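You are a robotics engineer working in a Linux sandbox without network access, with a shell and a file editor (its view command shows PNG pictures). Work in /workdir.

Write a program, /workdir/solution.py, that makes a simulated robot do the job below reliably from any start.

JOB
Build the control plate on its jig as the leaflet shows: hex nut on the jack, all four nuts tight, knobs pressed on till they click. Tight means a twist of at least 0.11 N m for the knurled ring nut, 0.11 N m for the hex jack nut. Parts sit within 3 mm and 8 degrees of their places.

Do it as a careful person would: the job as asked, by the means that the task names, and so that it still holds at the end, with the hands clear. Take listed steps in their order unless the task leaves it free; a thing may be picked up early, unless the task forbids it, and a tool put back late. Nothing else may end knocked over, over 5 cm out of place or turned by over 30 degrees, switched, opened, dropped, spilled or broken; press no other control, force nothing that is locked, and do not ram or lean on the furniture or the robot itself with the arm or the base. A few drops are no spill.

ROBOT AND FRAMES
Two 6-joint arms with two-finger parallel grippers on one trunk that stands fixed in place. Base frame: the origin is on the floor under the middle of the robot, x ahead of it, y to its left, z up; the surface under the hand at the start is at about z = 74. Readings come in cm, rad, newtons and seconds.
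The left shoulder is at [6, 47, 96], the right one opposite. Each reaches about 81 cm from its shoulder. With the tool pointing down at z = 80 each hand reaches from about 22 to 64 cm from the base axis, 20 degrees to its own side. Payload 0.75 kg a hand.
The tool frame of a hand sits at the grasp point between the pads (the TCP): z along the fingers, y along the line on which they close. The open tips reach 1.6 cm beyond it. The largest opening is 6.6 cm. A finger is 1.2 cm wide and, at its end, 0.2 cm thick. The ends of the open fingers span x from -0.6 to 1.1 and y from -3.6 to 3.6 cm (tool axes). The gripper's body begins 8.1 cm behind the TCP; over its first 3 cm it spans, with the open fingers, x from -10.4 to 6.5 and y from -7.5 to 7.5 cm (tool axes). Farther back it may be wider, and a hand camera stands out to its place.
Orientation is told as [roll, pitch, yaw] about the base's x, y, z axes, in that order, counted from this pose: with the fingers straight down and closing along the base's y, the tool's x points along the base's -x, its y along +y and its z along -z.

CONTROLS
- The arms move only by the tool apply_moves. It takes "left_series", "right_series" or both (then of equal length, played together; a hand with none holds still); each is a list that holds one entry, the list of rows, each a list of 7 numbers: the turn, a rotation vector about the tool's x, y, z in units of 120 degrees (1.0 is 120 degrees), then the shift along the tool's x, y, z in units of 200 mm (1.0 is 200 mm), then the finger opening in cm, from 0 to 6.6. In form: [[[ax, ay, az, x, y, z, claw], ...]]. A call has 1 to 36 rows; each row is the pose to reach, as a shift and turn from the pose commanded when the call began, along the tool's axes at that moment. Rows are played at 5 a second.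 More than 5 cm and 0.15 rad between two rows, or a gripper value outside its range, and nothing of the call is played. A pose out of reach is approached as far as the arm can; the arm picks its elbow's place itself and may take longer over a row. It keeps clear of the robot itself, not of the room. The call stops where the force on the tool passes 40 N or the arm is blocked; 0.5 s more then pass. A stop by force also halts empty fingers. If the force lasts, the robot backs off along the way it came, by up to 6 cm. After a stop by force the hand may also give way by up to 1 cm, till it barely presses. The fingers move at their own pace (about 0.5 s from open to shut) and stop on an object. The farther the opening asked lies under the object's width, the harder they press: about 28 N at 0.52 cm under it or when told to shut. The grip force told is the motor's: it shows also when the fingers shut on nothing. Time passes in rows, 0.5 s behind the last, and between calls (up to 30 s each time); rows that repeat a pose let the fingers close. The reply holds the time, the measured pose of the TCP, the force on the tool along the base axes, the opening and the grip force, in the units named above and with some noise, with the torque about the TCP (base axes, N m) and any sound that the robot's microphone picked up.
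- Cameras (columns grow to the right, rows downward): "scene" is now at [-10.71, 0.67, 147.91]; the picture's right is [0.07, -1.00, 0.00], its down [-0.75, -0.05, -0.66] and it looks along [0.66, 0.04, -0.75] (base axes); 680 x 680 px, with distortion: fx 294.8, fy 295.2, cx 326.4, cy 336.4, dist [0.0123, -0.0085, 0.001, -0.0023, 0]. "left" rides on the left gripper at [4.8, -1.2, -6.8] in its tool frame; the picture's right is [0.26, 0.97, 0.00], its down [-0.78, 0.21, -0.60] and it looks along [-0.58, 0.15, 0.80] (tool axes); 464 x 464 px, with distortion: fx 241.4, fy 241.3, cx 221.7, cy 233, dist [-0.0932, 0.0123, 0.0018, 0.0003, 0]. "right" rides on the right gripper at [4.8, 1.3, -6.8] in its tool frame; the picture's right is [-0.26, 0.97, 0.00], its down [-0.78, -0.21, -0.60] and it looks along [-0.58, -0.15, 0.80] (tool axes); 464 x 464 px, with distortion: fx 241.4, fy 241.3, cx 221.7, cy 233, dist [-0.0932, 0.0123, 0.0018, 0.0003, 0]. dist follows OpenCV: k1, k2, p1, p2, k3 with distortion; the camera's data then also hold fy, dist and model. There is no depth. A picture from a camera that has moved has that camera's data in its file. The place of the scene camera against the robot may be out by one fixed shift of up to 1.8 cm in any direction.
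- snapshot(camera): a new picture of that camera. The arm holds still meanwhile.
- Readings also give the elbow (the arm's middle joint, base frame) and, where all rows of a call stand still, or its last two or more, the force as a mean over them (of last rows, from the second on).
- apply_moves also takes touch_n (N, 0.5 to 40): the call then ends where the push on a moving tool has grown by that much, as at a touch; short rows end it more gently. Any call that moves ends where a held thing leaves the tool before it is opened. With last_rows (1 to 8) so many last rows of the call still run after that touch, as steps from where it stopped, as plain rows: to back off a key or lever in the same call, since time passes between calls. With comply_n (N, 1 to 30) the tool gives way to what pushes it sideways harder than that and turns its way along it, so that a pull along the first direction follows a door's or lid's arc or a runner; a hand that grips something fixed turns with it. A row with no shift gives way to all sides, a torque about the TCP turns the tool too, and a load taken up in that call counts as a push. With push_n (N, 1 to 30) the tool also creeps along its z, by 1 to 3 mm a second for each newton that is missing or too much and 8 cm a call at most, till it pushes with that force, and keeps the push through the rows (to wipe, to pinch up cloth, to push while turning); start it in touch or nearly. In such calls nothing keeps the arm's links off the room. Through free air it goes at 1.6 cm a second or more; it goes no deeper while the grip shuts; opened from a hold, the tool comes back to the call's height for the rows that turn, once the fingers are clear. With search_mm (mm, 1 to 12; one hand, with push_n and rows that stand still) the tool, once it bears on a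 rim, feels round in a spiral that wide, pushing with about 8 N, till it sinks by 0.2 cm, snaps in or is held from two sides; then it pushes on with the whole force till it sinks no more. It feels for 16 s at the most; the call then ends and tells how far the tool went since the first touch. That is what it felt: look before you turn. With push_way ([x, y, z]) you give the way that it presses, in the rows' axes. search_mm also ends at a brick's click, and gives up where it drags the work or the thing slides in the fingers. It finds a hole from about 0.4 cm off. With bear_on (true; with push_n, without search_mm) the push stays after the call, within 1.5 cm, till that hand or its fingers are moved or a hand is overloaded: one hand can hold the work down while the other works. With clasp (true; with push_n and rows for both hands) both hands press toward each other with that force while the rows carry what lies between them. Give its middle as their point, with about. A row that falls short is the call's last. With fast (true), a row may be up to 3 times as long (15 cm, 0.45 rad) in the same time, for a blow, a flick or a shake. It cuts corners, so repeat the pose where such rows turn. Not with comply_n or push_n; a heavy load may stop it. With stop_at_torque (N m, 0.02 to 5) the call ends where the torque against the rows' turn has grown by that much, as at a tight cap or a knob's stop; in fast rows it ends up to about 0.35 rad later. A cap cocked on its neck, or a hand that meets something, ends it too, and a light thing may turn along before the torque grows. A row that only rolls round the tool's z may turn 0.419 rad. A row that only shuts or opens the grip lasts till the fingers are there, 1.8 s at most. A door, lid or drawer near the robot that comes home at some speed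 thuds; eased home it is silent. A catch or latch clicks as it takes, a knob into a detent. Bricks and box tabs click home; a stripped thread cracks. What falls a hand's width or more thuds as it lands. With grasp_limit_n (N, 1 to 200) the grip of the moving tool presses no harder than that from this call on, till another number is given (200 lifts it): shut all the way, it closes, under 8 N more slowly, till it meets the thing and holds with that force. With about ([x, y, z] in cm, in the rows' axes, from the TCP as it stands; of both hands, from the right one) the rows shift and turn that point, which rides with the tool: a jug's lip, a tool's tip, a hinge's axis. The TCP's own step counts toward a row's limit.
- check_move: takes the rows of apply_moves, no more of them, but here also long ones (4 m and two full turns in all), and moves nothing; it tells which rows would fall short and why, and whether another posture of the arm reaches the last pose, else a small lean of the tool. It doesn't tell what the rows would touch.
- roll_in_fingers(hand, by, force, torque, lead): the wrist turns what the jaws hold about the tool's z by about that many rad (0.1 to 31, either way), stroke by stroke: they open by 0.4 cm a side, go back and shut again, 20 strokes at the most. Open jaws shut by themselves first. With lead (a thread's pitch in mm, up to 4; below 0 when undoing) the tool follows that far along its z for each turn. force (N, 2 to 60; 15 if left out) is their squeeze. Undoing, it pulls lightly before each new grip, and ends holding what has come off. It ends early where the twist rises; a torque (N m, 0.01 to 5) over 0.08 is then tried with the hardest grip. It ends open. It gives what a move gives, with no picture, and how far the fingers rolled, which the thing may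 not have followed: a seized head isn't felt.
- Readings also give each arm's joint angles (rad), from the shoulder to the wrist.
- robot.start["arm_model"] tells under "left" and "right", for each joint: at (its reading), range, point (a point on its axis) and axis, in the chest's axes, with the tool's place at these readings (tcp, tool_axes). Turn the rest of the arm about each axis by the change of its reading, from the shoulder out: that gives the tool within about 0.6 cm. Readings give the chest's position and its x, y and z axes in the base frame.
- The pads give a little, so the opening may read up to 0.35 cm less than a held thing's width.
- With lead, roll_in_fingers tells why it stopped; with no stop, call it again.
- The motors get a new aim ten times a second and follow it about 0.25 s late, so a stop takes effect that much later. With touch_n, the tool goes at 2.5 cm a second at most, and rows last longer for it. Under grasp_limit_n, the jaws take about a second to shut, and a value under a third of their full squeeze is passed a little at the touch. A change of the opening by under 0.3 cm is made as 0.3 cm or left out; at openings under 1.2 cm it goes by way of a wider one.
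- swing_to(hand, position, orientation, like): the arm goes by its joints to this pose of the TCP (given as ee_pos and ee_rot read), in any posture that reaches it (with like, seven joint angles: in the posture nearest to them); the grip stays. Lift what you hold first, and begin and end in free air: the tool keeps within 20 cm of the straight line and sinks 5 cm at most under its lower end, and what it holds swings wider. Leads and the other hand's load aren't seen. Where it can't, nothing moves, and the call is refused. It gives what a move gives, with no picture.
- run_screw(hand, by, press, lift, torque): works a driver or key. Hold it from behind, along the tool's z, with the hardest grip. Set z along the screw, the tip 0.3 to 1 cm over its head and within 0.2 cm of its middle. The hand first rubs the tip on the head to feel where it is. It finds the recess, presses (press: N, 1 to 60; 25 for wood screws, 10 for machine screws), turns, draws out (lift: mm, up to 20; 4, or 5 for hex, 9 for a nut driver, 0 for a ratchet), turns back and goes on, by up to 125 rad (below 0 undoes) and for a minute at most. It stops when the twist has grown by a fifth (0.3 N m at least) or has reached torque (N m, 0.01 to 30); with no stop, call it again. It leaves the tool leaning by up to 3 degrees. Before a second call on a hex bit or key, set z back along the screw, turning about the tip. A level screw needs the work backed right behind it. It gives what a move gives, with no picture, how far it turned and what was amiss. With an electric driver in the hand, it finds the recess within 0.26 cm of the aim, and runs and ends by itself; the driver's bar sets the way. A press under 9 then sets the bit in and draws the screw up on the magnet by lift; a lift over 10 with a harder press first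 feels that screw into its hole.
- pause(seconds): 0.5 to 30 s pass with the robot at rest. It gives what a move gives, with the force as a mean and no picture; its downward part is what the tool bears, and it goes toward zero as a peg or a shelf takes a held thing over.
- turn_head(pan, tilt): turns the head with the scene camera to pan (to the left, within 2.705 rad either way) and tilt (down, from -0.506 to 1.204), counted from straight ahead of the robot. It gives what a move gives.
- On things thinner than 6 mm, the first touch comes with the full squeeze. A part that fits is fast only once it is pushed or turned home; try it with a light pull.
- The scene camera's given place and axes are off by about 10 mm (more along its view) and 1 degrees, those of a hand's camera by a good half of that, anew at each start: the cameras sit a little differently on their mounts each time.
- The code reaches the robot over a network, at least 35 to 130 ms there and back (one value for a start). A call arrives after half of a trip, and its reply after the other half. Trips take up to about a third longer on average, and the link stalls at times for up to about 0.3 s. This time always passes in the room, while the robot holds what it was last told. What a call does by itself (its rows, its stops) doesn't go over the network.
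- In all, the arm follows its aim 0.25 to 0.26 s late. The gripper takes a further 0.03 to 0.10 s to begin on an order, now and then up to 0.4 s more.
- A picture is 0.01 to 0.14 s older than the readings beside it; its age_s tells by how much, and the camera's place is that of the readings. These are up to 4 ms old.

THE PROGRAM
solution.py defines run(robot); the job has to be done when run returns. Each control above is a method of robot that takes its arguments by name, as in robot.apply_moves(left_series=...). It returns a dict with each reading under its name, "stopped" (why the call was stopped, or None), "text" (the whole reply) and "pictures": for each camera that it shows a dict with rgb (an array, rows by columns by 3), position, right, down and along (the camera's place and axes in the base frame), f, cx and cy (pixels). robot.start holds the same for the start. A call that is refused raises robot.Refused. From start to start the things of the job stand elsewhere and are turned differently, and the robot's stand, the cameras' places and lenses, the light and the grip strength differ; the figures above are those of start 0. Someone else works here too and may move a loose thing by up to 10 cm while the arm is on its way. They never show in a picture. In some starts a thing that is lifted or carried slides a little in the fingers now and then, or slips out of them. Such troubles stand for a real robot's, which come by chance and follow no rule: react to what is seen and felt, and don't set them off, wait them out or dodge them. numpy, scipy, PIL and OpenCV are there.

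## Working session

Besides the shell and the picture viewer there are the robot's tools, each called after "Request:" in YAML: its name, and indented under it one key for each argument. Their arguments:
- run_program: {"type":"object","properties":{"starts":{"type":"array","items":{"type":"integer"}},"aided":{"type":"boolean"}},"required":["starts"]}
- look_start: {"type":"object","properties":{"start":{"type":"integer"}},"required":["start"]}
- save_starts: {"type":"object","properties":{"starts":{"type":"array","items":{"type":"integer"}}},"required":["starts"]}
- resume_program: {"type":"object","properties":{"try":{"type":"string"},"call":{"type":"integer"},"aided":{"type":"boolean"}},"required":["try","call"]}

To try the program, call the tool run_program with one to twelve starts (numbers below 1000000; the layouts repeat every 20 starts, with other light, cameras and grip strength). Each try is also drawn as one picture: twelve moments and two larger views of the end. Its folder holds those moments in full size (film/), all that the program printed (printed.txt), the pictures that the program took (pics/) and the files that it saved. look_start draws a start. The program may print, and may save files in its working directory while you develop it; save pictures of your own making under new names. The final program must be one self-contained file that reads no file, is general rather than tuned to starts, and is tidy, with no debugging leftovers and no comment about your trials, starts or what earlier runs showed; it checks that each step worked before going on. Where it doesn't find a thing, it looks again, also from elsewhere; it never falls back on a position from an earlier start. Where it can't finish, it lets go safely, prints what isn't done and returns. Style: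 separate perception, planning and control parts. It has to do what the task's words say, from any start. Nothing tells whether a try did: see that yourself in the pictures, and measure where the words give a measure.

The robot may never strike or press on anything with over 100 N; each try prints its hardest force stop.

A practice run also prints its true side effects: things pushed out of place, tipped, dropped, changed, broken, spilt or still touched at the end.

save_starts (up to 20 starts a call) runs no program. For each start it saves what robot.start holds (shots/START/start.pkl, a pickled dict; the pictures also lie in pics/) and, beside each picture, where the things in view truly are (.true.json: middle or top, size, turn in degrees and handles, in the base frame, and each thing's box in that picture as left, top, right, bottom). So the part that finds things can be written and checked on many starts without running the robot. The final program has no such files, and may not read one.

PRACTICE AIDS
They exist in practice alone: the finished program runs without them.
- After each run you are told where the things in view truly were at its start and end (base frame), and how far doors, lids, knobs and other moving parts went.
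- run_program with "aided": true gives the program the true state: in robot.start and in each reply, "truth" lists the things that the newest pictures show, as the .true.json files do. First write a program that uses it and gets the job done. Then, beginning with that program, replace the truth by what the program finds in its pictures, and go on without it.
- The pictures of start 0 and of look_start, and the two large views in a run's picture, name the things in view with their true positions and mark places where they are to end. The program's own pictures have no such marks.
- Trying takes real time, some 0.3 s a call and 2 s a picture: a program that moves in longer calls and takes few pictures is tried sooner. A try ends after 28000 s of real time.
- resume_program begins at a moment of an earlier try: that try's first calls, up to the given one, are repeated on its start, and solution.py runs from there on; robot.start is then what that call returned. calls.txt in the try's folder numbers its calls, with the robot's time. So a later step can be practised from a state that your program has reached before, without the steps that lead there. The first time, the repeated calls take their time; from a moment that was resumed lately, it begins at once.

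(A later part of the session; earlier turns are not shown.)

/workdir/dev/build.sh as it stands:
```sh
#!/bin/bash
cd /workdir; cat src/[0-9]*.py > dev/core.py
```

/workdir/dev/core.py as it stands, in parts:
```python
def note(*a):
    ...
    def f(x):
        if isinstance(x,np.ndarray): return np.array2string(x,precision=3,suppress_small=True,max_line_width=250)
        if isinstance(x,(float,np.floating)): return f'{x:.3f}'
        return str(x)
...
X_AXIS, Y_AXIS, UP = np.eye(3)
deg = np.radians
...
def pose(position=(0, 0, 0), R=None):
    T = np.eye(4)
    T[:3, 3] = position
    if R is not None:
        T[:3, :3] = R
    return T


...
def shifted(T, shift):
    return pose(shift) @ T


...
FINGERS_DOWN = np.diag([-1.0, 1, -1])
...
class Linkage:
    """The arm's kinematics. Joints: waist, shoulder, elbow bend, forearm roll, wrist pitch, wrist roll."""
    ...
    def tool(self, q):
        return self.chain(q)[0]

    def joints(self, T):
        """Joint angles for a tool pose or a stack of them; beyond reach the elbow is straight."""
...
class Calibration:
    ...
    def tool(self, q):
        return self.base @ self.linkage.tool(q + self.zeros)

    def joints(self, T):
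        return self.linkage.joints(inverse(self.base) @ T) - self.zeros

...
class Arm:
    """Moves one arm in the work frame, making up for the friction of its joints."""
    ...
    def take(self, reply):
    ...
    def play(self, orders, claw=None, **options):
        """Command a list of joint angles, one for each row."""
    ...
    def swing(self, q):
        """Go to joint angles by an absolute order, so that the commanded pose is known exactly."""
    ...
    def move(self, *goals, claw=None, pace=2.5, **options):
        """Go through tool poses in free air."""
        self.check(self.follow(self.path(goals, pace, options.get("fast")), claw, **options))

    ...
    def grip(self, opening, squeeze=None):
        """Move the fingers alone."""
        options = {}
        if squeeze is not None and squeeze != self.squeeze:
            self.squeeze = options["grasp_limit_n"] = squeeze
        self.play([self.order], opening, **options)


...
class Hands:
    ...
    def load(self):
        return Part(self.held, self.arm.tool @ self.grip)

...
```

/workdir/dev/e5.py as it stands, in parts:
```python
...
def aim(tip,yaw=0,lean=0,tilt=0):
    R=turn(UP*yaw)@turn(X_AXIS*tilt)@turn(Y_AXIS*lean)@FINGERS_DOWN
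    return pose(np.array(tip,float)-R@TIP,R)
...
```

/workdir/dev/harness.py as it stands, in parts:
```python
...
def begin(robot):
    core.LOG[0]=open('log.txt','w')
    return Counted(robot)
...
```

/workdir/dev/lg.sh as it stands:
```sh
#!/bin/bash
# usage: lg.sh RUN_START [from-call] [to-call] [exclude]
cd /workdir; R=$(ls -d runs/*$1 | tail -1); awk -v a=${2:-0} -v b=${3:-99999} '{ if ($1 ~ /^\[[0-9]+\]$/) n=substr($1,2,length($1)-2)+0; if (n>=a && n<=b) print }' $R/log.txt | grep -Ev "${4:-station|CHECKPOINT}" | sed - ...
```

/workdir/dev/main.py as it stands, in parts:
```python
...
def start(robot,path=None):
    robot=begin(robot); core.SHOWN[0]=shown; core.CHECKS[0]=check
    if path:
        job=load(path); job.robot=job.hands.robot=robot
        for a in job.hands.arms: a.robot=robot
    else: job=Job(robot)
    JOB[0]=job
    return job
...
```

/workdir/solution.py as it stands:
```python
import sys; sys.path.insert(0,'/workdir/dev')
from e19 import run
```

```bash
cd /workdir; python3 - <<'E'
import pickle,numpy as np
np.set_printoptions(precision=2,suppress=True,linewidth=200)
out=[]
for s in (1,3):
    R=pickle.load(open(f'runs/028_start{s}/recs.pkl','rb'))
    fin={}
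    for r in R: fin.setdefault(r[:2],[]).append(r)
    for k,v in fin.items():
        res=np.array([(r[4]-r[2]-(r[5]-r[3]))*1e3 for r in v if abs(r[5]-r[3])[1]<.02])
        out.append((round(float(v[0][2][2]),2),s,k[0],len(v),round(float(np.hypot(*v[-1][-1][:2])),2),round(float(v[-1][-1][2]),2),np.sqrt((res**2).mean(0))[:5].round(1),round(float(v[0][2][5]),1)))
for o in sorted(out,key=lambda o:o[0]): print(*o)
E
head -c 1500 runs/028_start1/calls.txt; ls runs/028_start1
```

```text
0.4 1 left 3 0.04 -0.03 [0.9 2.5 7.2 0.7 0.7] 0.3
0.4 3 right 6 0.06 0.03 [3.2 3.4 7.4 1.5 7.1] 1.1
0.42 3 left 7 0.5 0.46 [ 2.1 10.1 15.   1.9 11.3] -0.6
0.47 3 left 3 0.05 -0.0 [0.5 7.  8.1 2.8 6.2] -0.5
0.55 3 left 6 0.14 0.05 [1.9 3.3 1.6 2.9 2. ] 0.1
0.56 1 right 7 0.19 -0.42 [ 2.2  3.1 12.9  2.6 11.7] -0.4
0.59 3 right 7 0.1 -0.26 [0.3 1.7 6.3 2.7 8.3] -0.2
0.62 1 right 7 0.19 -0.07 [1.8 3.1 5.6 4.4 5.9] 0.1
0.64 3 right 2 0.03 0.06 [0.3 8.3 8.9 3.7 5.8] 0.1
0.67 1 left 6 0.01 -0.03 [0.4 6.1 8.1 2.6 5.3] -0.2
0.68 1 right 5 0.05 -0.05 [0.5 3.8 5.8 2.8 5.6] -1.3
0.69 1 right 7 0.08 0.03 [2.  2.6 3.9 3.2 2.6] -0.6
0.7 3 right 7 0.08 0.1 [0.7 4.2 6.2 2.  9.3] -1.8
0.76 1 right 3 0.04 -0.05 [1.2 0.9 3.7 3.8 2.5] -1.2
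0.76 3 left 7 0.02 0.08 [0.3 2.4 3.4 3.  4.9] -0.8
0.78 3 right 3 0.0 -0.0 [1.5 2.1 4.3 4.1 4.2] 1.8
0.79 1 left 6 0.07 -0.0 [1.  2.3 3.6 1.8 6.5] -1.7
0.8 3 left 7 0.19 -0.35 [0.5 3.1 7.3 1.9 6.6] 1.6
0.85 1 right 7 0.09 0.15 [0.3 3.1 1.  2.8 6.6] 0.9
0.87 1 right 2 0.07 -0.02 [0.5 1.7 1.9 0.9 4.7] 0.4
0.89 3 left 7 0.16 -0.05 [0.7 1.5 1.4 2.7 7.2] 0.3
0.9 3 left 4 0.06 -0.06 [0.6 2.7 1.4 1.6 3.5] 2.0
0.9 3 right 4 0.03 -0.04 [0.9 5.1 4.6 0.7 6.4] -0.4
0.91 3 right 7 0.1 -0.2 [ 2.2  8.2 10.7  2.4  7. ] -0.1
0.99 3 right 1 0.05 -0.01 [0.7 0.6 8.  1.3 9.3] -1.9
1.0 3 left 3 0.01 -0.01 [0.5 2.6 6.3 3.1 6.2] 0.3
1.02 1 left 4 0.04 0.06 [0.5 3.3 1.2 1.8 3.3] -1.3
1.04 3 right 7 0.05 -0.24 [2.8 4.3 8.9 3.1 6.5] 1.2
1.08 1 left 3 0.01 0.04 [0.1 2.  2.6 1.2 3.3] -0.5
1.08 3 right 3 0.03 -0.01 [1.1 2.1 4.6 2.3 5. ] 1.8
1.1 1 left 7 0.08 0.09 [1.4 2.1 1.2 3.3 4.7] -1.0
1.11 1 left 2 0.06 -0.02 [0.6 1.5 1.2 0.9 4.9] 1.4
1.14 3 left 5 0.13 0.04 [1.  1.8 0.9 2.7 5.2] -0.9
1.15 1 left 5 0.06 -0.05 [1.5 2.6 3.  2.5 4.1] 0.4
1.18 3 left 2 0.03 -0.02 [0.5 2.7 0.7 0.5 5.8] -0.9
1.22 3 right 7 0.07 -0.33 [1.7 4.2 4.1 3.3 7.3] 1.2
1.23 3 left 7 0.15 -0.19 [1.2 4.2 5.1 3.4 7.3] -0.6
1.25 3 right 3 0.07 -0.05 [1.1 4.3 5.2 3.1 5.3] 1.2
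1.27 1 left 3 0.03 0.06 [0.5 1.5 2.8 2.6 2.1] 0.8
1.29 3 left 3 0.03 -0.06 [0.1 2.5 7.9 2.6 8.7] -0.9
1.31 3 right 7 0.05 0.09 [1.1 2.1 1.8 1.7 7.6] -1.4
1.32 1 right 6 0.19 -0.0 [1.5 3.  5.1 3.4 9.4] -0.6
1.33 1 left 2 0.04 0.02 [0.5 2.8 2.3 1.5 4.5] -1.9
1.34 1 left 6 0.05 -0.03 [2.7 2.  3.6 3.2 4.9] -1.9
1.36 1 right 3 0.03 -0.0 [2.7 1.1 1.3 5.4 2.1] 1.1
1.37 3 left 4 0.05 -0.04 [0.8 1.1 0.6 2.4 5.8] -0.6
1.38 1 right 7 0.08 -0.3 [1.8 2.1 2.3 3.7 3.7] -1.2
1.38 3 right 7 0.16 0.16 [0.2 2.2 1.7 1.3 7.5] 1.5
1.39 1 left 7 0.04 0.12 [0.5 1.6 1.3 4.1 2.7] -1.0
1.41 1 right 7 0.13 0.13 [0.7 1.1 0.8 3.6 1.9] -1.4
1.41 3 right 5 0.17 -0.04 [1.9 4.1 4.3 1.8 7.1] -1.0
1.42 1 right 7 0.06 0.13 [0.4 1.8 2.  2.7 4.1] 0.7
1.43 1 right 3 0.05 0.06 [1.4 1.2 3.  6.  4.4] -0.7
1.44 3 right 2 0.06 0.05 [1.1 2.6 3.9 1.8 1.1] 0.8
1.45 3 left 5 0.04 -0.04 [2.  2.4 1.5 4.7 2.2] -0.1
1.49 3 left 3 0.02 0.02 [0.3 0.8 1.8 1.2 1.1] -1.2
1.51 1 left 3 0.05 0.03 [1.2 2.  0.7 3.4 1.7] -1.4
1.52 1 left 7 0.03 -0.07 [0.3 1.7 1.7 2.  1.7] 0.2
1.53 1 left 3 0.04 -0.04 [0.6 2.6 1.3 1.3 3.2] -0.1
1.54 1 right 6 0.12 -0.05 [0.5 2.2 1.6 4.6 4. ] 0.3
1.55 1 right 6 0.07 -0.01 [1.3 3.1 3.  1.8 4.2] -1.7
1 2.0 s swing_to
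2 3.6 s swing_to
3 4.6 s apply_moves
4 7.1 s apply_moves
5 8.3 s apply_moves
6 9.4 s apply_moves
7 10.4 s apply_moves
8 12.1 s apply_moves
9 13.3 s apply_moves
10 14.4 s apply_moves
11 15.6 s apply_moves
12 16.9 s apply_moves
13 18.1 s apply_moves
14 19.2 s apply_moves
15 20.4 s apply_moves
16 21.5 s apply_moves
17 22.7 s apply_moves
18 23.6 s apply_moves
19 25.0 s apply_moves
20 25.9 s apply_moves
21 27.7 s apply_moves
22 29.0 s apply_moves
23 30.4 s apply_moves
24 31.5 s apply_moves
25 32.5 s apply_moves
26 33.8 s apply_moves
27 35.0 s apply_moves
28 36.3 s apply_moves
29 37.4 s apply_moves
30 38.3 s apply_moves
31 40.1 s apply_moves
32 41.2 s apply_moves
33 42.6 s apply_moves
34 43.7 s apply_moves
35 44.7 s apply_moves
36 45.6 s apply_moves
37 47.0 s apply_moves
38 48.6 s apply_moves
39 49.7 s apply_moves
40 51.0 s apply_moves
41 52.2 s apply_moves
42 53.1 s apply_moves
43 54.1 s apply_moves
44 55.0 s apply_moves
45 56.0 s apply_moves
46 56.9 s apply_moves
47 58.3 s apply_moves
48 59.4 s apply_moves
49 60.8 s apply_moves
50 61.9 s apply_moves
51 63.3 s apply_moves
52 64.4 s apply_moves
53 65.6 s apply_moves
54 66.7 s apply_moves
55 67.7 s apply_moves
56 68.6 s apply_moves
57 70.0 s apply_moves
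58 70.9 s apply_moves
59 72.5 s apply_moves
60 73.6 s apply_moves
61 74.8 s apply_moves
62 75.9 s apply_moves
63 76.9 s apply_moves
64 78.4 s apply_moves
65 79.6 s apply_moves
66 80.7 s apply_moves
67 81.7 s apply_moves
68 82.6 s apply_moves
69 83.5 s apply_moves
70 calls.txt
film
film.png
log.txt
pics
printed.txt
recs.pkl
solution.py
```

```bash
cd /workdir; grep -l "joint angles" dev/*.py | head -20; for f in dev/e1[0-8].py dev/e[6-9].py; do echo "== $f"; sed -n 3,14p $f | cut -c1-170; done | head -120; ls runs | tr '\n' ' '
```

```text
dev/core.py
dev/e18.py
dev/e2.py
dev/e3.py
dev/e6.py
dev/e8.py
dev/t3.py
dev/t4.py
dev/t5.py
dev/t7.py
== dev/e10.py
class Fine:
    def __init__(s,A,frac):
        s.A=A; s.band=(A.lag[1]-A.lag[0]).clip(.002,1)*frac; s.x=None
    def reset(s,heading): s.x=np.where(heading>0,s.band,0.)   # x = band: engaged for positive
    def nudge(s,shift,mode):
        A=s.A
        if mode==0: d=A.steps(shift)
        else:
            T,ax,pt=A.linkage.chain(A.q+A.cal.zeros); J=(np.cross(ax,carry(T,TIP)-pt)@A.cal.base[:3,:3].T).T
            use={1:[0,1,4],2:[3,1,4]}[mode]; d=np.zeros(6); d[use]=np.linalg.solve(J[:,use],shift)
        if d[1]<0 and shift[2]<.1: d[1]=0
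        take=np.where(d>4e-4,s.band-s.x,np.where(d<-4e-4,-s.x,0)); s.x=s.x+take
== dev/e11.py
def recal(A):
    fresh=Calibration(A.linkage,A.cal.base,A.cal.mount); A.cal.spread=A.cal.spread+fresh.spread*.003
    A.move(shifted(A.tool,UP*5),claw=5)
    for tip,yaw,lean in [((0,-4,10),60,-10),((0,-6,9),120,0),((0,-6,9),-60,0),((2,0,9),0,-25),((4,-14,8),30,10),((0,-4,9),45,0)]:
        A.move(aim(tip,deg(yaw),deg(lean))); v=A.snapshot(); sight_fingers(A,v); sight_station(A,v,placed)
placed=[(POT.shape,pose((0,y,POT_FLOOR))) for y in POST_Y[:3]]+[(JACK.shape,pose((0,POST_Y[3],JACK_FLOOR)))]
def run(robot):
    robot=begin(robot)
    arms,origin=load('/workdir/runs/016_start15/ck_jack.pkl')
    for a in arms.values(): a.robot=robot
    A=arms['right']; recal(A)
    for k in range(4):
== dev/e12.py
from e11 import placed
def look(A,kind,T,S,tag,others,half=True):
    v=A.snapshot(); sight_station(A,v,[(kind.shape,T),*others]); f=fitp(v,kind,T,S,others); note(tag,f.score,f.T[:3,3],turn_vector(f.T[:3,:3]))
    show(v,[(kind.shape,f.T,(0,255,0))],T[:3,3],tag); return f.T
def thread_on(A,kind,H,y,others,stop):
    target=upright((0,y,3.28),yaw_of(A.tool@H)); G=target@inverse(H); p=H[:3,3]
    pos=lambda: ((A.tool@H)[:3,3]-[0,y,0])*10
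    top=4.98 if y>-5 else 3.9
    A.move(shifted(A.tool,UP*4.5),shifted(G,UP*3),shifted(G,UP*(top-3.28+.7)))
    T=look(A,kind,A.tool@H,spread(.06,.02,.02,.02),'hover',others); H=inverse(A.tool)@T; G=target@inverse(H); p=H[:3,3]
    A.glide(shifted(G,UP*(top-3.28+.1)),p); note('above',pos())
    if y>-5:
== dev/e13.py
from e12 import look
def sounds(A): return [l for l in A.reply['text'].split('\n') if not l.startswith(('left','right','chest','head','time','stops so'))]
def spin(A,axis,angle,extra=np.zeros(6)):
    """turn about the vertical through axis, keeping the present load"""
    T0=A.tool; q0=A.q; n=int(abs(angle)/.12)+1
    O=[]
    for k in range(1,n+1):
        d=A.cal.joints(twist(np.r_[0,0,0,0,0,angle*k/n],axis)@T0)-q0; d[5]=wrap(d[5]+angle*k/n)-angle*k/n; O.append(A.order+d+extra*k/n)
    return A.play(O+O[-1:])
def run(robot):
    robot=begin(robot)
    arms,origin,others,H=load('/workdir/runs/018_start15/ck_nut.pkl')
== dev/e14.py
from e12 import look
from e13 import spin,sounds
def run(robot):
    robot=begin(robot)
    arms,origin,others,H=load('/workdir/runs/018_start15/ck_nut.pkl')
    for a in arms.values(): a.robot=robot
    A=arms['right']; axis=np.array([0,POST_Y[2],0]); z=3.8
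    for s in range(7):
        M=[];W=[];Z=[]
        while A.q[5]<2.45:
            st=spin(A,(A.tool@H)[:3,3],-.4); M.append(A.moment[2]); W.append((A.q-A.order)[5]*1e3); Z.append(carry(A.tool,TIP)[2])
            if st or sounds(A): note(st,sounds(A))
== dev/e15.py
from e12 import look
from e13 import spin,sounds
def run(robot):
    t0=time.time()
    robot=begin(robot)
    arms,origin,others,H,z=load('/workdir/runs/020_start15/ck_s6.pkl')
    for a in arms.values(): a.robot=robot
    A=arms['right']; axis=np.array([0.04,POST_Y[2]+.05,0]); n=0
    for s in range(2):
        while A.q[5]<2.45 and n<22:
            w=(A.q-A.order)[5]*1e3
            st=spin(A,(A.tool@H)[:3,3],-.3 if w>-18 and n==0 else -.04); n+=(n>0 or w<=-18)
== dev/e16.py
from e12 import look,thread_on
def sounds(A): return [l for l in A.reply['text'].split('\n') if not l.startswith(('left_','right_','left j','right j','chest','head','time','stops so'))]
def spin(A,axis,angle,step=.12,claw=None,**o):
    T0=A.tool; q0=A.q; n=int(abs(angle)/step)+1
    O=[]
    for k in range(1,n+1):
        d=A.cal.joints(twist(np.r_[0,0,0,0,0,angle*k/n],axis)@T0)-q0; d[5]=wrap(d[5]+angle*k/n)-angle*k/n; O.append(A.order+d)
    return A.play(O+O[-1:],claw,**o)
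def run(robot):
    t0=time.time()
    robot=begin(robot)
    arms,origin,others,H=load('/workdir/runs/018_start15/ck_nut.pkl')
== dev/e17.py
import json,subprocess
def pointing(A,target,distance,roll=0.,lean=0.,side=0.):
    out=unit((np.array(target,float)-carry(A.cal.base,A.linkage.shoulder))*[1,1,0]); h=np.arctan2(out[1],out[0])
    for extra in deg(np.arange(0,50,3.)):
        R=turn(UP*h)@turn(X_AXIS*side)@turn(-Y_AXIS*max(lean,extra))@turn(UP*roll)@FINGERS_DOWN
        T=pose(target-R@(TIP+UP*distance),R)
        if A.slack(T)>.04: return T
    raise Trouble('no view')
PICS=[]
def snap(A,tag):
    r=A.robot.snapshot(camera=A.side)['pictures'][A.side]; v=View(r); v.q,v.opening=A.q,A.opening; A.locate(v); PICS.append((A.side,tag,r,A.q,A.opening)); return v
def park(A):
== dev/e18.py
def run(robot):
    robot=begin(robot); arms={k:Arm(robot,k) for k in('left','right')}
    for k,A in arms.items():
        s=1 if k=='left' else -1; t=A.reply['time_s']
        A.swing(A.cal.joints(aim((27,36*s,96),deg(-30*s)))); note(A.reply['text'][-200:],(A.q-A.order)*1e3)
    rng=np.random.default_rng(1)
    for k,A in arms.items():
        s=1 if k=='left' else -1
        for i in range(9):
            r=[35,45,50,55,57,58.5,59.3,59.8,60.1][i]; h=-s*rng.uniform(.3,.9); yaw=h+rng.uniform(-1.5,1.5)
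            G=aim((6+r*np.cos(h),47*s+r*np.sin(h),81),yaw); G[:2,3]=carry(G,TIP)[:2]
            A.linkage.slack=lambda q:1
== dev/e6.py
def run(robot):
    robot=begin(robot)
002_start1 003_start0 004_start0 005_start0 006_start0 006_start12 006_start3 006_start5 007_start0 007_start12 007_start3 007_start5 008_start15 009_start15 010_start15 011_start15 012_start15 013_start15 014_start15 015_start15 016_start15 017_start15 018_start15 019_start15 020_start15 021_start15 022_start15 023_start15 024_start11 024_start14 024_start16 024_start2 024_start23 024_start29 024_start6 024_start7 025_start5 026_start0 026_start12 026_start15 027_start0 027_start12 027_start15 028_start0 028_start1 028_start3 
```

```bash
cd /workdir; cat > dev/e20.py <<'E'
from harness import *
from e5 import aim
def run(robot):
    robot=begin(robot); arms={k:Arm(robot,k) for k in('left','right')}
    for k,A in arms.items():
        g=1 if k=='left' else -1
        A.swing(A.cal.joints(aim((27,36*g,96),deg(-30*g))))
    A=arms['right']; g=-1; A.grip(3)
    def rec(tag):
        j=np.array(A.reply['right_joint angles'])
        if tag=='first': rec.j0,rec.q0,rec.o0=j,A.q.copy(),A.order.copy()
        note(tag,'o',((A.order-rec.o0)*1e3).round(1),'q',((A.q-rec.q0)*1e3).round(1),'j',((j-rec.j0)*1e3).round(0),A.tip)
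    for r in (48,57):
        h=.7; G=aim((6+r*np.cos(h),47*g+r*np.sin(h),83),h)
        A.move(shifted(G,UP*2),pace=4,fast=True); A.move(shifted(G,UP*.7),pace=.8); rec('first')
        for i in range(4): A.play([A.order]*2); rec('hold')
        for i in range(2): A.take(robot.pause(seconds=1)); rec('pause')
        for j,s,n in((4,1,7),(4,-1,7),(1,1,4),(1,-1,4)):
            for i in range(n):
                o=A.order.copy(); o[j]+=s*(.003 if j==4 or s>0 else .008); A.play([o]*2); rec(f'j{j}')
E
echo "import sys; sys.path.insert(0,'/workdir/dev')
from e20 import run" > solution.py; dev/build.sh
```

```text
(no output)
```

Request:
run_program:
  starts: [3]

```text
start 3: the program ran to its end; ended at 70 s after 63 calls; force stops 0; side effects: none; picture: runs/029_start3/film.png
truly, at the start (base frame, cm): control pot middle [58.0, 23.3, 75.6], turned 89.0 degrees; control pot middle [56.3, 12.9, 75.6], turned -98.0 degrees; control pot middle [45.8, 26.8, 75.6], turned 8.0 degrees; jack socket middle [52.1, -7.0, 75.5], turned 33.0 degrees; bare control plate middle [57.0, 0.0, 75.8], turned -90.0 degrees; brass washer middle [42.4, -15.9, 75.7], turned 90.0 degrees; brass washer middle [47.0, -17.8, 74.6], turned 93.0 degrees; brass washer middle [51.5, -18.1, 74.6], turned 96.0 degrees; brass washer middle [55.6, -15.9, 75.7], turned 90.0 degrees; knurled ring nut middle [42.4, -21.5, 75.8], turned 90.0 degrees; knurled ring nut middle [46.8, -21.5, 75.8], turned 90.0 degrees; knurled ring nut middle [51.2, -21.5, 75.8], turned 90.0 degrees; hex jack nut middle [55.6, -21.5, 75.8], turned 90.0 degrees; cream dome knob middle [59.6, 31.2, 74.9], turned -120.0 degrees; cream dome knob middle [37.0, 13.0, 74.9], turned -109.0 degrees; cream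 dome knob middle [51.8, 1.5, 74.9], turned -2.0 degrees
truly, at the end (base frame, cm): control pot middle [58.0, 23.3, 75.6], turned 89.0 degrees; control pot middle [56.3, 12.9, 75.6], turned -98.0 degrees; control pot middle [45.8, 26.8, 75.6], turned 8.0 degrees; jack socket middle [52.1, -7.0, 75.5], turned 33.0 degrees; bare control plate middle [57.0, 0.0, 75.8], turned -90.0 degrees; brass washer middle [42.4, -15.9, 75.7], turned 90.0 degrees; brass washer middle [47.0, -17.8, 74.6], turned 93.0 degrees; brass washer middle [51.5, -18.1, 74.6], turned 96.0 degrees; brass washer middle [55.6, -15.9, 75.7], turned 90.0 degrees; knurled ring nut middle [42.4, -21.5, 75.8], turned 90.0 degrees; knurled ring nut middle [46.8, -21.5, 75.8], turned 90.0 degrees; knurled ring nut middle [51.2, -21.5, 75.8], turned 90.0 degrees; hex jack nut middle [55.6, -21.5, 75.8], turned 90.0 degrees; cream dome knob middle [59.6, 31.2, 74.9], turned -120.0 degrees; cream dome knob middle [37.0, 13.0, 74.9], turned -109.0 degrees; cream dome knob middle [51.8, 1.5, 74.9], turned -2.0 degrees
```

```bash
cd /workdir; W=220 dev/lg.sh 029_start3
```

```text
[5] first o [0. 0. 0. 0. 0. 0.] q [0. 0. 0. 0. 0. 0.] j [0. 0. 0. 0. 0. 0. 0.] [42.71 -16.206 83.532]
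[6] hold o [0. 0. 0. 0. 0. 0.] q [0.2 -0.3 2.1 -0. -1.7 0.2] j [0. 0. 0. 2. 0. 0. 0.] [42.68 -16.216 83.492]
[7] hold o [0. 0. 0. 0. 0. 0.] q [0.7 1.1 1.1 0. -1.1 0.7] j [0. 0. 0. 2. 0. 0. 0.] [42.669 -16.197 83.453]
[8] hold o [0. 0. 0. 0. 0. 0.] q [0.8 0.8 2.6 0. -2.4 0.8] j [0. 0. 0. 2. 0. 0. 0.] [42.649 -16.207 83.423]
[9] hold o [0. 0. 0. 0. 0. 0.] q [1.5 0.4 4.1 0. -3.5 1.5] j [0. 2. 0. 4. 0. 0. 0.] [42.609 -16.197 83.403]
[10] pause o [0. 0. 0. 0. 0. 0.] q [1.6 1.7 3.6 -0. -2.3 -0.4] j [0. 2. 0. 4. 0. -2. 0.] [42.587 -16.21 83.354]
[11] pause o [0. 0. 0. 0. 0. 0.] q [1.6 1.6 4.6 -0. -3.2 -0.4] j [0. 2. 0. 5. 0. -2. 0.] [42.577 -16.22 83.334]
[12] j4 o [0. 0. 0. 0. 3. 0.] q [1.7 1.2 7.1 -0. -5.3 -0.3] j [0. 2. 0. 7. 0. -4. 0.] [42.547 -16.24 83.284]
[13] j4 o [0. 0. 0. 0. 6. 0.] q [1.6 2.1 8.8 -0. -7.9 -0.3] j [0. 2. 0. 9. 0. -6. 0.] [42.537 -16.25 83.194]
[14] j4 o [0. 0. 0. 0. 9. 0.] q [4.9 2.2 9.4 -4.4 -7.6 6.8] j [3. 2. 0. 9. -5. -6. 7.] [42.47 -16.215 83.174]
[15] j4 o [0. 0. 0. 0. 12. 0.] q [5.2 3.6 9. -3.2 2.5 8.6] j [5. 3. 0. 9. -5. 5. 7.] [42.275 -16.324 83.128]
[16] j4 o [0. 0. 0. 0. 15. 0.] q [5.4 3.9 8.7 -3.2 2.4 6.8] j [5. 3. 0. 9. -5. 5. 7.] [42.276 -16.315 83.118]
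[17] j4 o [0. 0. 0. 0. 18. 0.] q [5.5 4.2 9. -3.1 2.9 8.8] j [5. 3. 0. 9. -5. 5. 7.] [42.254 -16.325 83.099]
[18] j4 o [0. 0. 0. 0. 21. 0.] q [5.9 3.4 10.7 0.2 2.9 8.8] j [5. 3. 0. 9. 0. 5. 7.] [42.16 -16.292 83.089]
[19] j4 o [0. 0. 0. 0. 18. 0.] q [6.1 4.1 10.3 0.2 3.7 9. ] j [5. 5. 0. 9. 0. 5. 7.] [42.148 -16.293 83.07 ]
[20] j4 o [0. 0. 0. 0. 15. 0.] q [6.3 3.9 11.1 0.2 7. 8.2] j [5. 5. 0. 9. 0. 10. 7.] [42.064 -16.348 83.061]
[21] j4 o [0. 0. 0. 0. 12. 0.] q [7.1 4. 10.8 -3. 5.2 12.3] j [5. 5. 0. 9. -3. 8. 10.] [42.119 -16.339 83.061]
[22] j4 o [0. 0. 0. 0. 9. 0.] q [7.4 4.8 9.3 -3. 5.9 12.6] j [7. 5. 0. 9. -3. 8. 10.] [42.129 -16.309 83.061]
[23] j4 o [0. 0. 0. 0. 6. 0.] q [7.5 5. 9.6 -3.2 -4.6 7.9] j [7. 5. 0. 9. -3. -2. 5.] [42.292 -16.17 83.036]
[24] j4 o [0. 0. 0. 0. 3. 0.] q [7.4 5.8 9. -3.3 -3.8 5.7] j [7. 5. 0. 9. -3. -2. 3.] [42.291 -16.182 83.017]
[25] j4 o [0. 0. 0. 0. 0. 0.] q [7.4 5.8 9. -3.3 -3.8 5.7] j [7. 5. 0. 9. -3. -2. 3.] [42.291 -16.182 83.017]
[26] j1 o [0. 3. 0. 0. 0. 0.] q [7.4 5.9 9.1 -3.3 -4. 5.8] j [5. 7. 0. 9. -3. -2. 3.] [42.291 -16.182 83.007]
[27] j1 o [0. 6. 0. 0. 0. 0.] q [7.4 6.5 8.9 -3.3 -5.3 5.8] j [7. 7. 0. 9. -3. -4. 3.] [42.312 -16.161 82.986]
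[28] j1 o [0. 9. 0. 0. 0. 0.] q [7.1 6. 10.4 -3.3 -8.4 5.6] j [7. 7. 0. 9. -3. -6. 3.] [42.335 -16.159 82.966]
[29] j1 o [0. 12. 0. 0. 0. 0.] q [7.7 10.6 9.2 2.3 -7.8 3.7] j [7. 10. 0. 9. 2. -7. 2.] [42.225 -16.077 82.777]
[30] j1 o [0. 4. 0. 0. 0. 0.] q [6.9 10.3 10.6 -1. -7.9 4.4] j [7. 10. 0. 9. -1. -6. 3.] [42.257 -16.181 82.758]
[31] j1 o [0. -4. 0. 0. 0. 0.] q [7. 10.6 9.7 -1. -7.3 4.4] j [7. 10. 0. 9. -1. -6. 3.] [42.267 -16.171 82.768]
[32] j1 o [0. -12. 0. 0. 0. 0.] q [6.9 11.1 8.1 -1. -4.2 4.4] j [7. 10. 0. 9. -1. -4. 3.] [42.255 -16.183 82.788]
[33] j1 o [0. -20. 0. 0. 0. 0.] q [7.2 10.4 6. -1. -3.3 4.6] j [7. 10. 0. 5. -1. 0. 3.] [42.297 -16.131 82.878]
[35] first o [0. 0. 0. 0. 0. 0.] q [0. 0. 0. 0. 0. 0.] j [0. 0. 0. 0. 0. 0. 0.] [49.592 -10.331 83.341]
[36] hold o [0. 0. 0. 0. 0. 0.] q [-0.3 -0.4 2.2 -0. -1.8 -0.3] j [0. 0. 0. 2. 0. -2. 0.] [49.592 -10.351 83.301]
[37] hold o [0. 0. 0. 0. 0. 0.] q [-0.5 1.4 -0.4 0. 1. -0.5] j [0. 0. 0. 2. 0. -2. 0.] [49.589 -10.373 83.272]
[38] hold o [0. 0. 0. 0. 0. 0.] q [-0.7 1.3 0.9 0. -0.2 -0.7] j [0. 0. 0. 2. 0. -2. 0.] [49.589 -10.383 83.242]
[39] hold o [0. 0. 0. 0. 0. 0.] q [-0.6 2.7 -0.5 0. 1.8 -0.6] j [0. 0. 0. 3. 0. -2. 0.] [49.567 -10.395 83.203]
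[40] pause o [0. 0. 0. 0. 0. 0.] q [-0.9 2.4 1.8 0. -0.2 -0.9] j [0. 0. 0. 3. 0. -2. 0.] [49.567 -10.415 83.153]
[41] pause o [0. 0. 0. 0. 0. 0.] q [-0.8 3.4 0.6 0. 0.1 -0.8] j [0. 2. 0. 5. 0. -2. 0.] [49.577 -10.405 83.133]
[42] j4 o [0. 0. 0. 0. 3. 0.] q [-0.9 4.6 -1.1 0.1 3.5 -0.9] j [-2. 2. 0. 5. 0. 0. 0.] [49.543 -10.438 83.114]
[43] j4 o [0. 0. 0. 0. 6. 0.] q [-1.3 4.5 2.8 0.1 3.7 -1.3] j [-2. 2. 0. 7. 0. 0. 0.] [49.479 -10.522 83.006]
[44] j4 o [0. 0. 0. 0. 9. 0.] q [-1.4 3. 6.5 0.1 7.5 -1.5] j [-2. 2. 0. 7. 0. 5. 0.] [49.361 -10.627 82.988]
[45] j4 o [0. 0. 0. 0. 12. 0.] q [-1.5 2.3 7.8 0.2 5.9 0.4] j [-2. 2. 0. 7. 0. 7. 0.] [49.372 -10.626 82.988]
[46] j4 o [0. 0. 0. 0. 15. 0.] q [-2. 3.7 4.2 0.2 15.1 -1. ] j [-2. 2. 0. 7. 0. 12. 0.] [49.294 -10.723 83.021]
[47] j4 o [0. 0. 0. 0. 18. 0.] q [-2.1 4.1 3.1 0.2 15.8 -1.1] j [-2. 3. 0. 5. 0. 12. 0.] [49.304 -10.723 83.031]
[48] j4 o [0. 0. 0. 0. 21. 0.] q [-1.7 5.5 -0.2 0.3 22.7 0.2] j [-2. 3. 0. 2. 0. 21. 0.] [49.228 -10.758 83.053]
[49] j4 o [0. 0. 0. 0. 18. 0.] q [-1.8 6.7 -2.9 0.3 24.2 0.1] j [-2. 3. 0. 2. 0. 21. 0.] [49.248 -10.748 83.063]
[50] j4 o [0. 0. 0. 0. 15. 0.] q [-2.5 5.1 0.4 0.2 19.4 -0.6] j [-2. 5. 0. 0. 0. 19. 0.] [49.301 -10.755 83.051]
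[51] j4 o [0. 0. 0. 0. 12. 0.] q [-2.6 5.7 -0.3 0.2 19.6 -0.7] j [-2. 5. 0. 0. 0. 19. 0.] [49.311 -10.755 83.041]
[52] j4 o [0. 0. 0. 0. 9. 0.] q [-2.9 8.9 -8.7 0.2 20.7 -0.9] j [-2. 7. 0. -5. 0. 19. 0.] [49.436 -10.671 83.1 ]
[53] j4 o [0. 0. 0. 0. 6. 0.] q [-3. 8.8 -8.4 0.1 17.7 -1.1] j [-2. 7. 0. -7. 0. 16. 0.] [49.49 -10.638 83.098]
[54] j4 o [0. 0. 0. 0. 3. 0.] q [-2.7 10.5 -11.4 0.2 18.9 -0.8] j [-4. 7. 0. -7. 0. 16. 0.] [49.5 -10.608 83.088]
[55] j4 o [0. 0. 0. 0. 0. 0.] q [-2.7 11.4 -13.1 0.2 19.7 -0.8] j [-4. 9. 0. -7. 0. 16. 0.] [49.51 -10.598 83.088]
[56] j1 o [0. 3. 0. 0. 0. 0.] q [-3. 11.4 -12.9 0.1 15.5 -1. ] j [-4. 9. 0. -7. 0. 12. 0.] [49.585 -10.554 83.077]
[57] j1 o [0. 6. 0. 0. 0. 0.] q [-3.2 9.8 2. 0.1 2.2 -1.2] j [-4. 9. 0. 3. 0. 0. 0.] [49.535 -10.614 82.727]
[58] j1 o [0. 9. 0. 0. 0. 0.] q [-3. 10.3 7.1 0.1 -5.4 -1. ] j [-4. 9. 0. 10. 0. -7. 0.] [49.547 -10.592 82.546]
[59] j1 o [0. 12. 0. 0. 0. 0.] q [-3. 12. 6.6 0.1 -2.6 -1. ] j [-4. 10. 0. 9. 0. -5. 0.] [49.492 -10.636 82.468]
[60] j1 o [0. 4. 0. 0. 0. 0.] q [-3.1 12.2 5.4 0.1 -1.7 -1.2] j [-4. 10. 0. 9. 0. -4. 0.] [49.502 -10.636 82.488]
[61] j1 o [0. -4. 0. 0. 0. 0.] q [-3.3 12.3 4.2 -2.9 -0.5 -1.9] j [-4. 10. 0. 7. -3. -2. 0.] [49.555 -10.69 82.518]
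[62] j1 o [0. -12. 0. 0. 0. 0.] q [-3.4 10.9 3. -2.9 2.1 -2.1] j [-4. 10. 0. 2. -1. 2. 0.] [49.555 -10.7 82.638]
[63] j1 o [0. -20. 0. 0. 0. 0.] q [-3.9 11.6 0.6 -0.9 0.8 -2.8] j [-4. 10. 0. 2. -1. 0. 0.] [49.607 -10.634 82.666]
```

```bash
cd /workdir/dev; cat > t20.py <<'E'
from harness import *
np.set_printoptions(precision=2,suppress=True,linewidth=200)
D=[]
for s in (1,3):
    st=pickle.load(open(f'../shots/{s}/start.pkl','rb'))
    L={k:Linkage(st['arm_model'][k],np.array(st['chest position'])) for k in('left','right')}
    for r in pickle.load(open(f'../runs/028_start{s}/recs.pkl','rb')): D.append((L[r[0]],*r[2:6],r[1]))
res=np.array([(q1-q0)-(o1-o0) for _,q0,o0,q1,o1,i in D])
def test(name,f):
    P=np.array([(L.joints(f(L.tool(o1)))-o1)-(L.joints(f(L.tool(o0)))-o0) for L,q0,o0,q1,o1,i in D])
    print(name,np.array([np.corrcoef(P[:,j],res[:,j].clip(-.015,.015))[0,1] for j in range(6)]),P.std(0)*1e3)
def rnd(x,s): return np.round(x/s)*s if s else x
for ps in(0,.05,.1):
  for as_ in(0,.005,.01,deg(.5),deg(1)):
    if ps or as_: test(f'rpy {ps} {as_:.4f}',lambda T:pose(rnd(T[:3,3],ps),Rotation.from_euler('xyz',rnd(Rotation.from_matrix(T[:3,:3]@FINGERS_DOWN).as_euler('xyz'),as_)).as_matrix()@FINGERS_DOWN))
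print(res.std(0)*1e3)
E
python3 t20.py
```

```text
rpy 0 0.0050 [0.12 0.07 0.12 0.1  0.12 0.01] [0.83 1.66 3.12 2.28 3.35 2.45]
rpy 0 0.0100 [-0.05 -0.08 -0.03 -0.03 -0.14 -0.05] [1.58 3.68 6.92 4.35 7.43 4.89]
rpy 0 0.0087 [-0.04 -0.09 -0.02 -0.02 -0.05  0.04] [1.47 3.05 5.75 4.02 6.1  4.24]
rpy 0 0.0175 [-0.07  0.03  0.07  0.18  0.01  0.  ] [ 2.37  6.11 11.55  6.51 12.22  7.08]
rpy 0.05 0.0000 [-0.01  0.04  0.13 -0.03  0.13 -0.01] [0.42 0.9  1.65 0.01 0.92 0.42]
rpy 0.05 0.0050 [0.1  0.08 0.16 0.1  0.15 0.01] [0.95 1.98 3.72 2.28 3.56 2.46]
rpy 0.05 0.0100 [-0.05 -0.06  0.   -0.03 -0.12 -0.05] [1.62 3.77 7.19 4.35 7.6  4.88]
rpy 0.05 0.0087 [-0.04 -0.08  0.02 -0.02 -0.03  0.04] [1.55 3.16 5.92 4.02 6.15 4.29]
rpy 0.05 0.0175 [-0.07  0.03  0.09  0.18  0.02  0.  ] [ 2.41  6.25 11.77  6.51 12.27  7.08]
rpy 0.1 0.0000 [0.06 0.09 0.09 0.14 0.02 0.01] [0.78 1.79 3.28 0.02 1.77 0.79]
rpy 0.1 0.0050 [0.13 0.1  0.15 0.1  0.11 0.02] [1.11 2.53 4.76 2.28 3.93 2.56]
rpy 0.1 0.0100 [-0.02 -0.03  0.02 -0.03 -0.14 -0.04] [1.81 3.91 7.17 4.35 7.36 5.05]
rpy 0.1 0.0087 [-0.01 -0.04  0.03 -0.02 -0.04  0.05] [1.72 3.52 6.65 4.02 6.34 4.33]
rpy 0.1 0.0175 [-0.05  0.05  0.09  0.18  0.01  0.  ] [ 2.48  6.41 12.12  6.51 12.43  7.15]
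[ 1.58 12.03  6.23  3.1   6.43  2.74]
```

```bash
cd /workdir; cat > dev/e20.py <<'E'
from harness import *
from e5 import aim
def run(robot):
    robot=begin(robot); arms={k:Arm(robot,k) for k in('left','right')}
    for k,A in arms.items():
        g=1 if k=='left' else -1
        A.swing(A.cal.joints(aim((27,36*g,96),deg(-30*g))))
    A=arms['right']; g=-1; A.grip(3)
    def rec(tag):
        j=np.array(A.reply['right_joint angles'])
        if tag=='first': rec.j0,rec.q0,rec.o0=j,A.q.copy(),A.order.copy()
        T=A.linkage.tool(A.order); e=Rotation.from_matrix(T[:3,:3]@FINGERS_DOWN).as_euler('xyz')
        note(tag,'o',((A.order-rec.o0)*1e3).round(1),'j',((j-rec.j0)*1e3).round(0)[[0,1,3,4,5,6]],T[:3,3].round(2),(e*1e3).round(1))
    r=48;h=.7; G=aim((6+r*np.cos(h),47*g+r*np.sin(h),83),h)
    A.move(shifted(G,UP*2),pace=4,fast=True); A.swing(A.cal.joints(G)); A.take(robot.pause(seconds=20)); rec('first')
    for j,s,n in((5,.002,20),(0,.001,20),(3,.002,20)):
        for i in range(n):
            o=A.order.copy(); o[j]+=s; A.play([o]*2); rec(f'j{j}')
E
```

```text
(no output)
```

Request:
run_program:
  starts: [3]

```text
start 3: the program ran to its end; ended at 89 s after 66 calls; force stops 0; side effects: none; picture: runs/030_start3/film.png
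truly, at the start (base frame, cm): control pot middle [58.0, 23.3, 75.6], turned 89.0 degrees; control pot middle [56.3, 12.9, 75.6], turned -98.0 degrees; control pot middle [45.8, 26.8, 75.6], turned 8.0 degrees; jack socket middle [52.1, -7.0, 75.5], turned 33.0 degrees; bare control plate middle [57.0, 0.0, 75.8], turned -90.0 degrees; brass washer middle [42.4, -15.9, 75.7], turned 90.0 degrees; brass washer middle [47.0, -17.8, 74.6], turned 93.0 degrees; brass washer middle [51.5, -18.1, 74.6], turned 96.0 degrees; brass washer middle [55.6, -15.9, 75.7], turned 90.0 degrees; knurled ring nut middle [42.4, -21.5, 75.8], turned 90.0 degrees; knurled ring nut middle [46.8, -21.5, 75.8], turned 90.0 degrees; knurled ring nut middle [51.2, -21.5, 75.8], turned 90.0 degrees; hex jack nut middle [55.6, -21.5, 75.8], turned 90.0 degrees; cream dome knob middle [59.6, 31.2, 74.9], turned -120.0 degrees; cream dome knob middle [37.0, 13.0, 74.9], turned -109.0 degrees; cream dome knob middle [51.8, 1.5, 74.9], turned -2.0 degrees
truly, at the end (base frame, cm): control pot middle [58.0, 23.3, 75.6], turned 89.0 degrees; control pot middle [56.3, 12.9, 75.6], turned -98.0 degrees; control pot middle [45.8, 26.8, 75.6], turned 8.0 degrees; jack socket middle [52.1, -7.0, 75.5], turned 33.0 degrees; bare control plate middle [57.0, 0.0, 75.8], turned -90.0 degrees; brass washer middle [42.4, -15.9, 75.7], turned 90.0 degrees; brass washer middle [47.0, -17.8, 74.6], turned 93.0 degrees; brass washer middle [51.5, -18.1, 74.6], turned 96.0 degrees; knurled ring nut middle [42.4, -21.5, 75.8], turned 90.0 degrees; knurled ring nut middle [46.8, -21.5, 75.8], turned 90.0 degrees; knurled ring nut middle [51.2, -21.5, 75.8], turned 90.0 degrees; hex jack nut middle [55.6,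 -21.5, 75.8], turned 90.0 degrees; cream dome knob middle [59.6, 31.2, 74.9], turned -120.0 degrees; cream dome knob middle [37.0, 13.0, 74.9], turned -109.0 degrees; cream dome knob middle [51.8, 1.5, 74.9], turned -2.0 degrees; red pickup middle [33.5, 37.5, 75.0], turned -87.0 degrees
```

```bash
cd /workdir; W=220 dev/lg.sh 030_start3
```

```text
[6] first o [0. 0. 0. 0. 0. 0.] j [0. 0. 0. 0. 0. 0.] [43.01 -15.83 84.55] [0. 0. 700.]
[7] j5 o [0. 0. 0. 0. 0. 2.] j [0. 1. 0. 0. 0. 0.] [43.01 -15.83 84.55] [0. 0. 698.]
[8] j5 o [0. 0. 0. 0. 0. 4.] j [0. 1. -2. 0. 0. 5.] [43.01 -15.83 84.55] [0. 0. 696.]
[9] j5 o [0. 0. 0. 0. 0. 6.] j [0. 1. -2. 0. 0. 5.] [43.01 -15.83 84.55] [0. 0. 694.]
[10] j5 o [0. 0. 0. 0. 0. 8.] j [0. 1. -2. 0. 0. 5.] [43.01 -15.83 84.55] [0. 0. 692.]
[11] j5 o [0. 0. 0. 0. 0. 10.] j [0. 1. -2. 0. 0. 7.] [43.01 -15.83 84.55] [0. 0. 690.]
[12] j5 o [0. 0. 0. 0. 0. 12.] j [0. 1. -2. 0. 2. 14.] [43.01 -15.83 84.55] [0. 0. 688.]
[13] j5 o [0. 0. 0. 0. 0. 14.] j [0. 1. -4. 0. 2. 14.] [43.01 -15.83 84.55] [0. 0. 686.]
[14] j5 o [0. 0. 0. 0. 0. 16.] j [2. 3. -4. 0. 2. 14.] [43.01 -15.83 84.55] [0. 0. 684.]
[15] j5 o [0. 0. 0. 0. 0. 18.] j [2. 3. -4. 0. 2. 14.] [43.01 -15.83 84.55] [0. 0. 682.]
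[16] j5 o [0. 0. 0. 0. 0. 20.] j [2. 3. -4. 0. 2. 21.] [43.01 -15.83 84.55] [0. 0. 680.]
[17] j5 o [0. 0. 0. 0. 0. 22.] j [2. 3. -4. 0. 2. 21.] [43.01 -15.83 84.55] [0. 0. 678.]
[18] j5 o [0. 0. 0. 0. 0. 24.] j [2. 3. -4. 0. 2. 22.] [43.01 -15.83 84.55] [0. 0. 676.]
[19] j5 o [0. 0. 0. 0. 0. 26.] j [2. 3. -4. 0. 2. 22.] [43.01 -15.83 84.55] [0. 0. 674.]
[20] j5 o [0. 0. 0. 0. 0. 28.] j [2. 3. -4. -3. 0. 33.] [43.01 -15.83 84.55] [0. 0. 672.]
[21] j5 o [0. 0. 0. 0. 0. 30.] j [2. 5. -2. -3. 0. 35.] [43.01 -15.83 84.55] [0. 0. 670.]
[22] j5 o [0. 0. 0. 0. 0. 32.] j [2. 5. -2. -3. -2. 35.] [43.01 -15.83 84.55] [0. 0. 668.]
[23] j5 o [0. 0. 0. 0. 0. 34.] j [2. 5. -2. -3. -2. 35.] [43.01 -15.83 84.55] [0. 0. 666.]
[24] j5 o [0. 0. 0. 0. 0. 36.] j [2. 5. -2. 2. -2. 35.] [43.01 -15.83 84.55] [0. 0. 664.]
[25] j5 o [0. 0. 0. 0. 0. 38.] j [2. 5. -2. 2. -2. 35.] [43.01 -15.83 84.55] [0. 0. 662.]
[26] j5 o [0. 0. 0. 0. 0. 40.] j [2. 5. 0. 2. -2. 35.] [43.01 -15.83 84.55] [0. 0. 660.]
[27] j0 o [1. 0. 0. 0. 0. 40.] j [0. 5. 0. 3. -2. 35.] [42.98 -15.79 84.55] [0. 0. 661.]
[28] j0 o [2. 0. 0. 0. 0. 40.] j [0. 5. 0. 3. -2. 36.] [42.94 -15.76 84.55] [0. 0. 662.]
[29] j0 o [3. 0. 0. 0. 0. 40.] j [2. 5. 0. 3. -2. 40.] [42.91 -15.72 84.55] [0. 0. 663.]
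[30] j0 o [4. 0. 0. 0. 0. 40.] j [2. 5. 0. 3. -2. 40.] [42.88 -15.68 84.55] [0. 0. 664.]
[31] j0 o [5. 0. 0. 0. 0. 40.] j [4. 5. 0. 3. -4. 42.] [42.85 -15.64 84.55] [0. 0. 665.]
[32] j0 o [6. 0. 0. 0. 0. 40.] j [4. 5. 0. 3. -4. 42.] [42.82 -15.61 84.55] [0. 0. 666.]
[33] j0 o [7. 0. 0. 0. 0. 40.] j [7. 5. 0. -2. -4. 42.] [42.79 -15.57 84.55] [0. 0. 667.]
[34] j0 o [8. 0. 0. 0. 0. 40.] j [9. 5. 0. -2. -4. 42.] [42.76 -15.53 84.55] [0. 0. 668.]
[35] j0 o [9. 0. 0. 0. 0. 40.] j [9. 7. -2. -2. -4. 42.] [42.72 -15.5 84.55] [0. 0. 669.]
[36] j0 o [10. 0. 0. 0. 0. 40.] j [11. 7. -2. -2. -2. 42.] [42.69 -15.46 84.55] [0. 0. 670.]
[37] j0 o [11. 0. 0. 0. 0. 40.] j [12. 7. -2. -2. -2. 45.] [42.66 -15.42 84.55] [0. 0. 671.]
[38] j0 o [12. 0. 0. 0. 0. 40.] j [14. 7. -2. -2. -2. 47.] [42.63 -15.39 84.55] [0. 0. 672.]
[39] j0 o [13. 0. 0. 0. 0. 40.] j [16. 7. -2. -2. -2. 49.] [42.6 -15.35 84.55] [0. 0. 673.]
[40] j0 o [14. 0. 0. 0. 0. 40.] j [16. 7. -2. -2. -2. 49.] [42.57 -15.31 84.55] [0. 0. 674.]
[41] j0 o [15. 0. 0. 0. 0. 40.] j [16. 7. -2. -2. -2. 49.] [42.54 -15.28 84.55] [0. 0. 675.]
[42] j0 o [16. 0. 0. 0. 0. 40.] j [16. 7. -2. 3. -2. 40.] [42.5 -15.24 84.55] [0. 0. 676.]
[43] j0 o [17. 0. 0. 0. 0. 40.] j [16. 7. -2. 3. -2. 40.] [42.47 -15.21 84.55] [0. 0. 677.]
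[44] j0 o [18. 0. 0. 0. 0. 40.] j [16. 7. -2. 3. -2. 40.] [42.44 -15.17 84.55] [0. 0. 678.]
[45] j0 o [19. 0. 0. 0. 0. 40.] j [16. 7. -2. 3. -2. 40.] [42.41 -15.13 84.55] [0. 0. 679.]
[46] j0 o [20. 0. 0. 0. 0. 40.] j [18. 7. -4. 3. -2. 40.] [42.38 -15.1 84.55] [0. 0. 680.]
[47] j3 o [20. 0. 0. 2. 0. 40.] j [18. 7. -4. 3. -2. 40.] [42.35 -15.07 84.55] [1.8 0.1 679.1]
[48] j3 o [20. 0. 0. 4. 0. 40.] j [18. 7. -4. 3. -2. 40.] [42.33 -15.04 84.55] [3.6 0.1 678.2]
[49] j3 o [20. 0. 0. 6. 0. 40.] j [19. 7. -4. 3. -2. 42.] [42.31 -15.01 84.55] [5.4 0.2 677.3]
[50] j3 o [20. 0. 0. 8. 0. 40.] j [19. 8. -4. 3. -2. 42.] [42.28 -14.99 84.55] [7.2 0.3 676.5]
[51] j3 o [20. 0. 0. 10. 0. 40.] j [21. 8. -4. 9. -2. 42.] [42.26 -14.96 84.55] [9. 0.4 675.6]
[52] j3 o [20. 0. 0. 12. 0. 40.] j [21. 8. -4. 9. 0. 42.] [42.23 -14.93 84.55] [10.8 0.5 674.7]
[53] j3 o [20. 0. 0. 14. 0. 40.] j [21. 8. -6. 9. 0. 42.] [42.21 -14.91 84.55] [12.5 0.5 673.8]
[54] j3 o [20. 0. 0. 16. 0. 40.] j [21. 8. -6. 14. 0. 42.] [42.19 -14.88 84.55] [14.3 0.6 672.9]
[55] j3 o [20. 0. 0. 18. 0. 40.] j [21. 8. -6. 14. 0. 42.] [42.16 -14.85 84.55] [16.1 0.7 672.1]
[56] j3 o [20. 0. 0. 20. 0. 40.] j [23. 8. -6. 14. 0. 42.] [42.14 -14.83 84.55] [17.9 0.8 671.2]
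[57] j3 o [20. 0. 0. 22. 0. 40.] j [23. 8. -4. 14. 0. 42.] [42.12 -14.8 84.55] [19.7 0.9 670.3]
[58] j3 o [20. 0. 0. 24. 0. 40.] j [23. 8. -4. 21. 0. 47.] [42.09 -14.77 84.55] [21.5 1. 669.4]
[59] j3 o [20. 0. 0. 26. 0. 40.] j [23. 8. -4. 21. 0. 47.] [42.07 -14.74 84.56] [23.3 1.1 668.5]
[60] j3 o [20. 0. 0. 28. 0. 40.] j [23. 8. -4. 21. 0. 47.] [42.05 -14.72 84.56] [25.1 1.2 667.6]
[61] j3 o [20. 0. 0. 30. 0. 40.] j [23. 8. -4. 26. 0. 47.] [42.02 -14.69 84.56] [26.9 1.3 666.8]
[62] j3 o [20. 0. 0. 32. 0. 40.] j [23. 8. -6. 26. 0. 47.] [42. -14.66 84.56] [28.7 1.4 665.9]
[63] j3 o [20. 0. 0. 34. 0. 40.] j [23. 8. -6. 26. 0. 47.] [41.98 -14.64 84.56] [30.5 1.5 665. ]
[64] j3 o [20. 0. 0. 36. 0. 40.] j [23. 10. -6. 31. 0. 47.] [41.95 -14.61 84.56] [32.3 1.6 664.1]
[65] j3 o [20. 0. 0. 38. 0. 40.] j [23. 10. -6. 31. 0. 47.] [41.93 -14.58 84.56] [34. 1.7 663.2]
[66] j3 o [20. 0. 0. 40. 0. 40.] j [25. 10. -6. 31. 0. 47.] [41.91 -14.55 84.56] [35.8 1.8 662.4]
```

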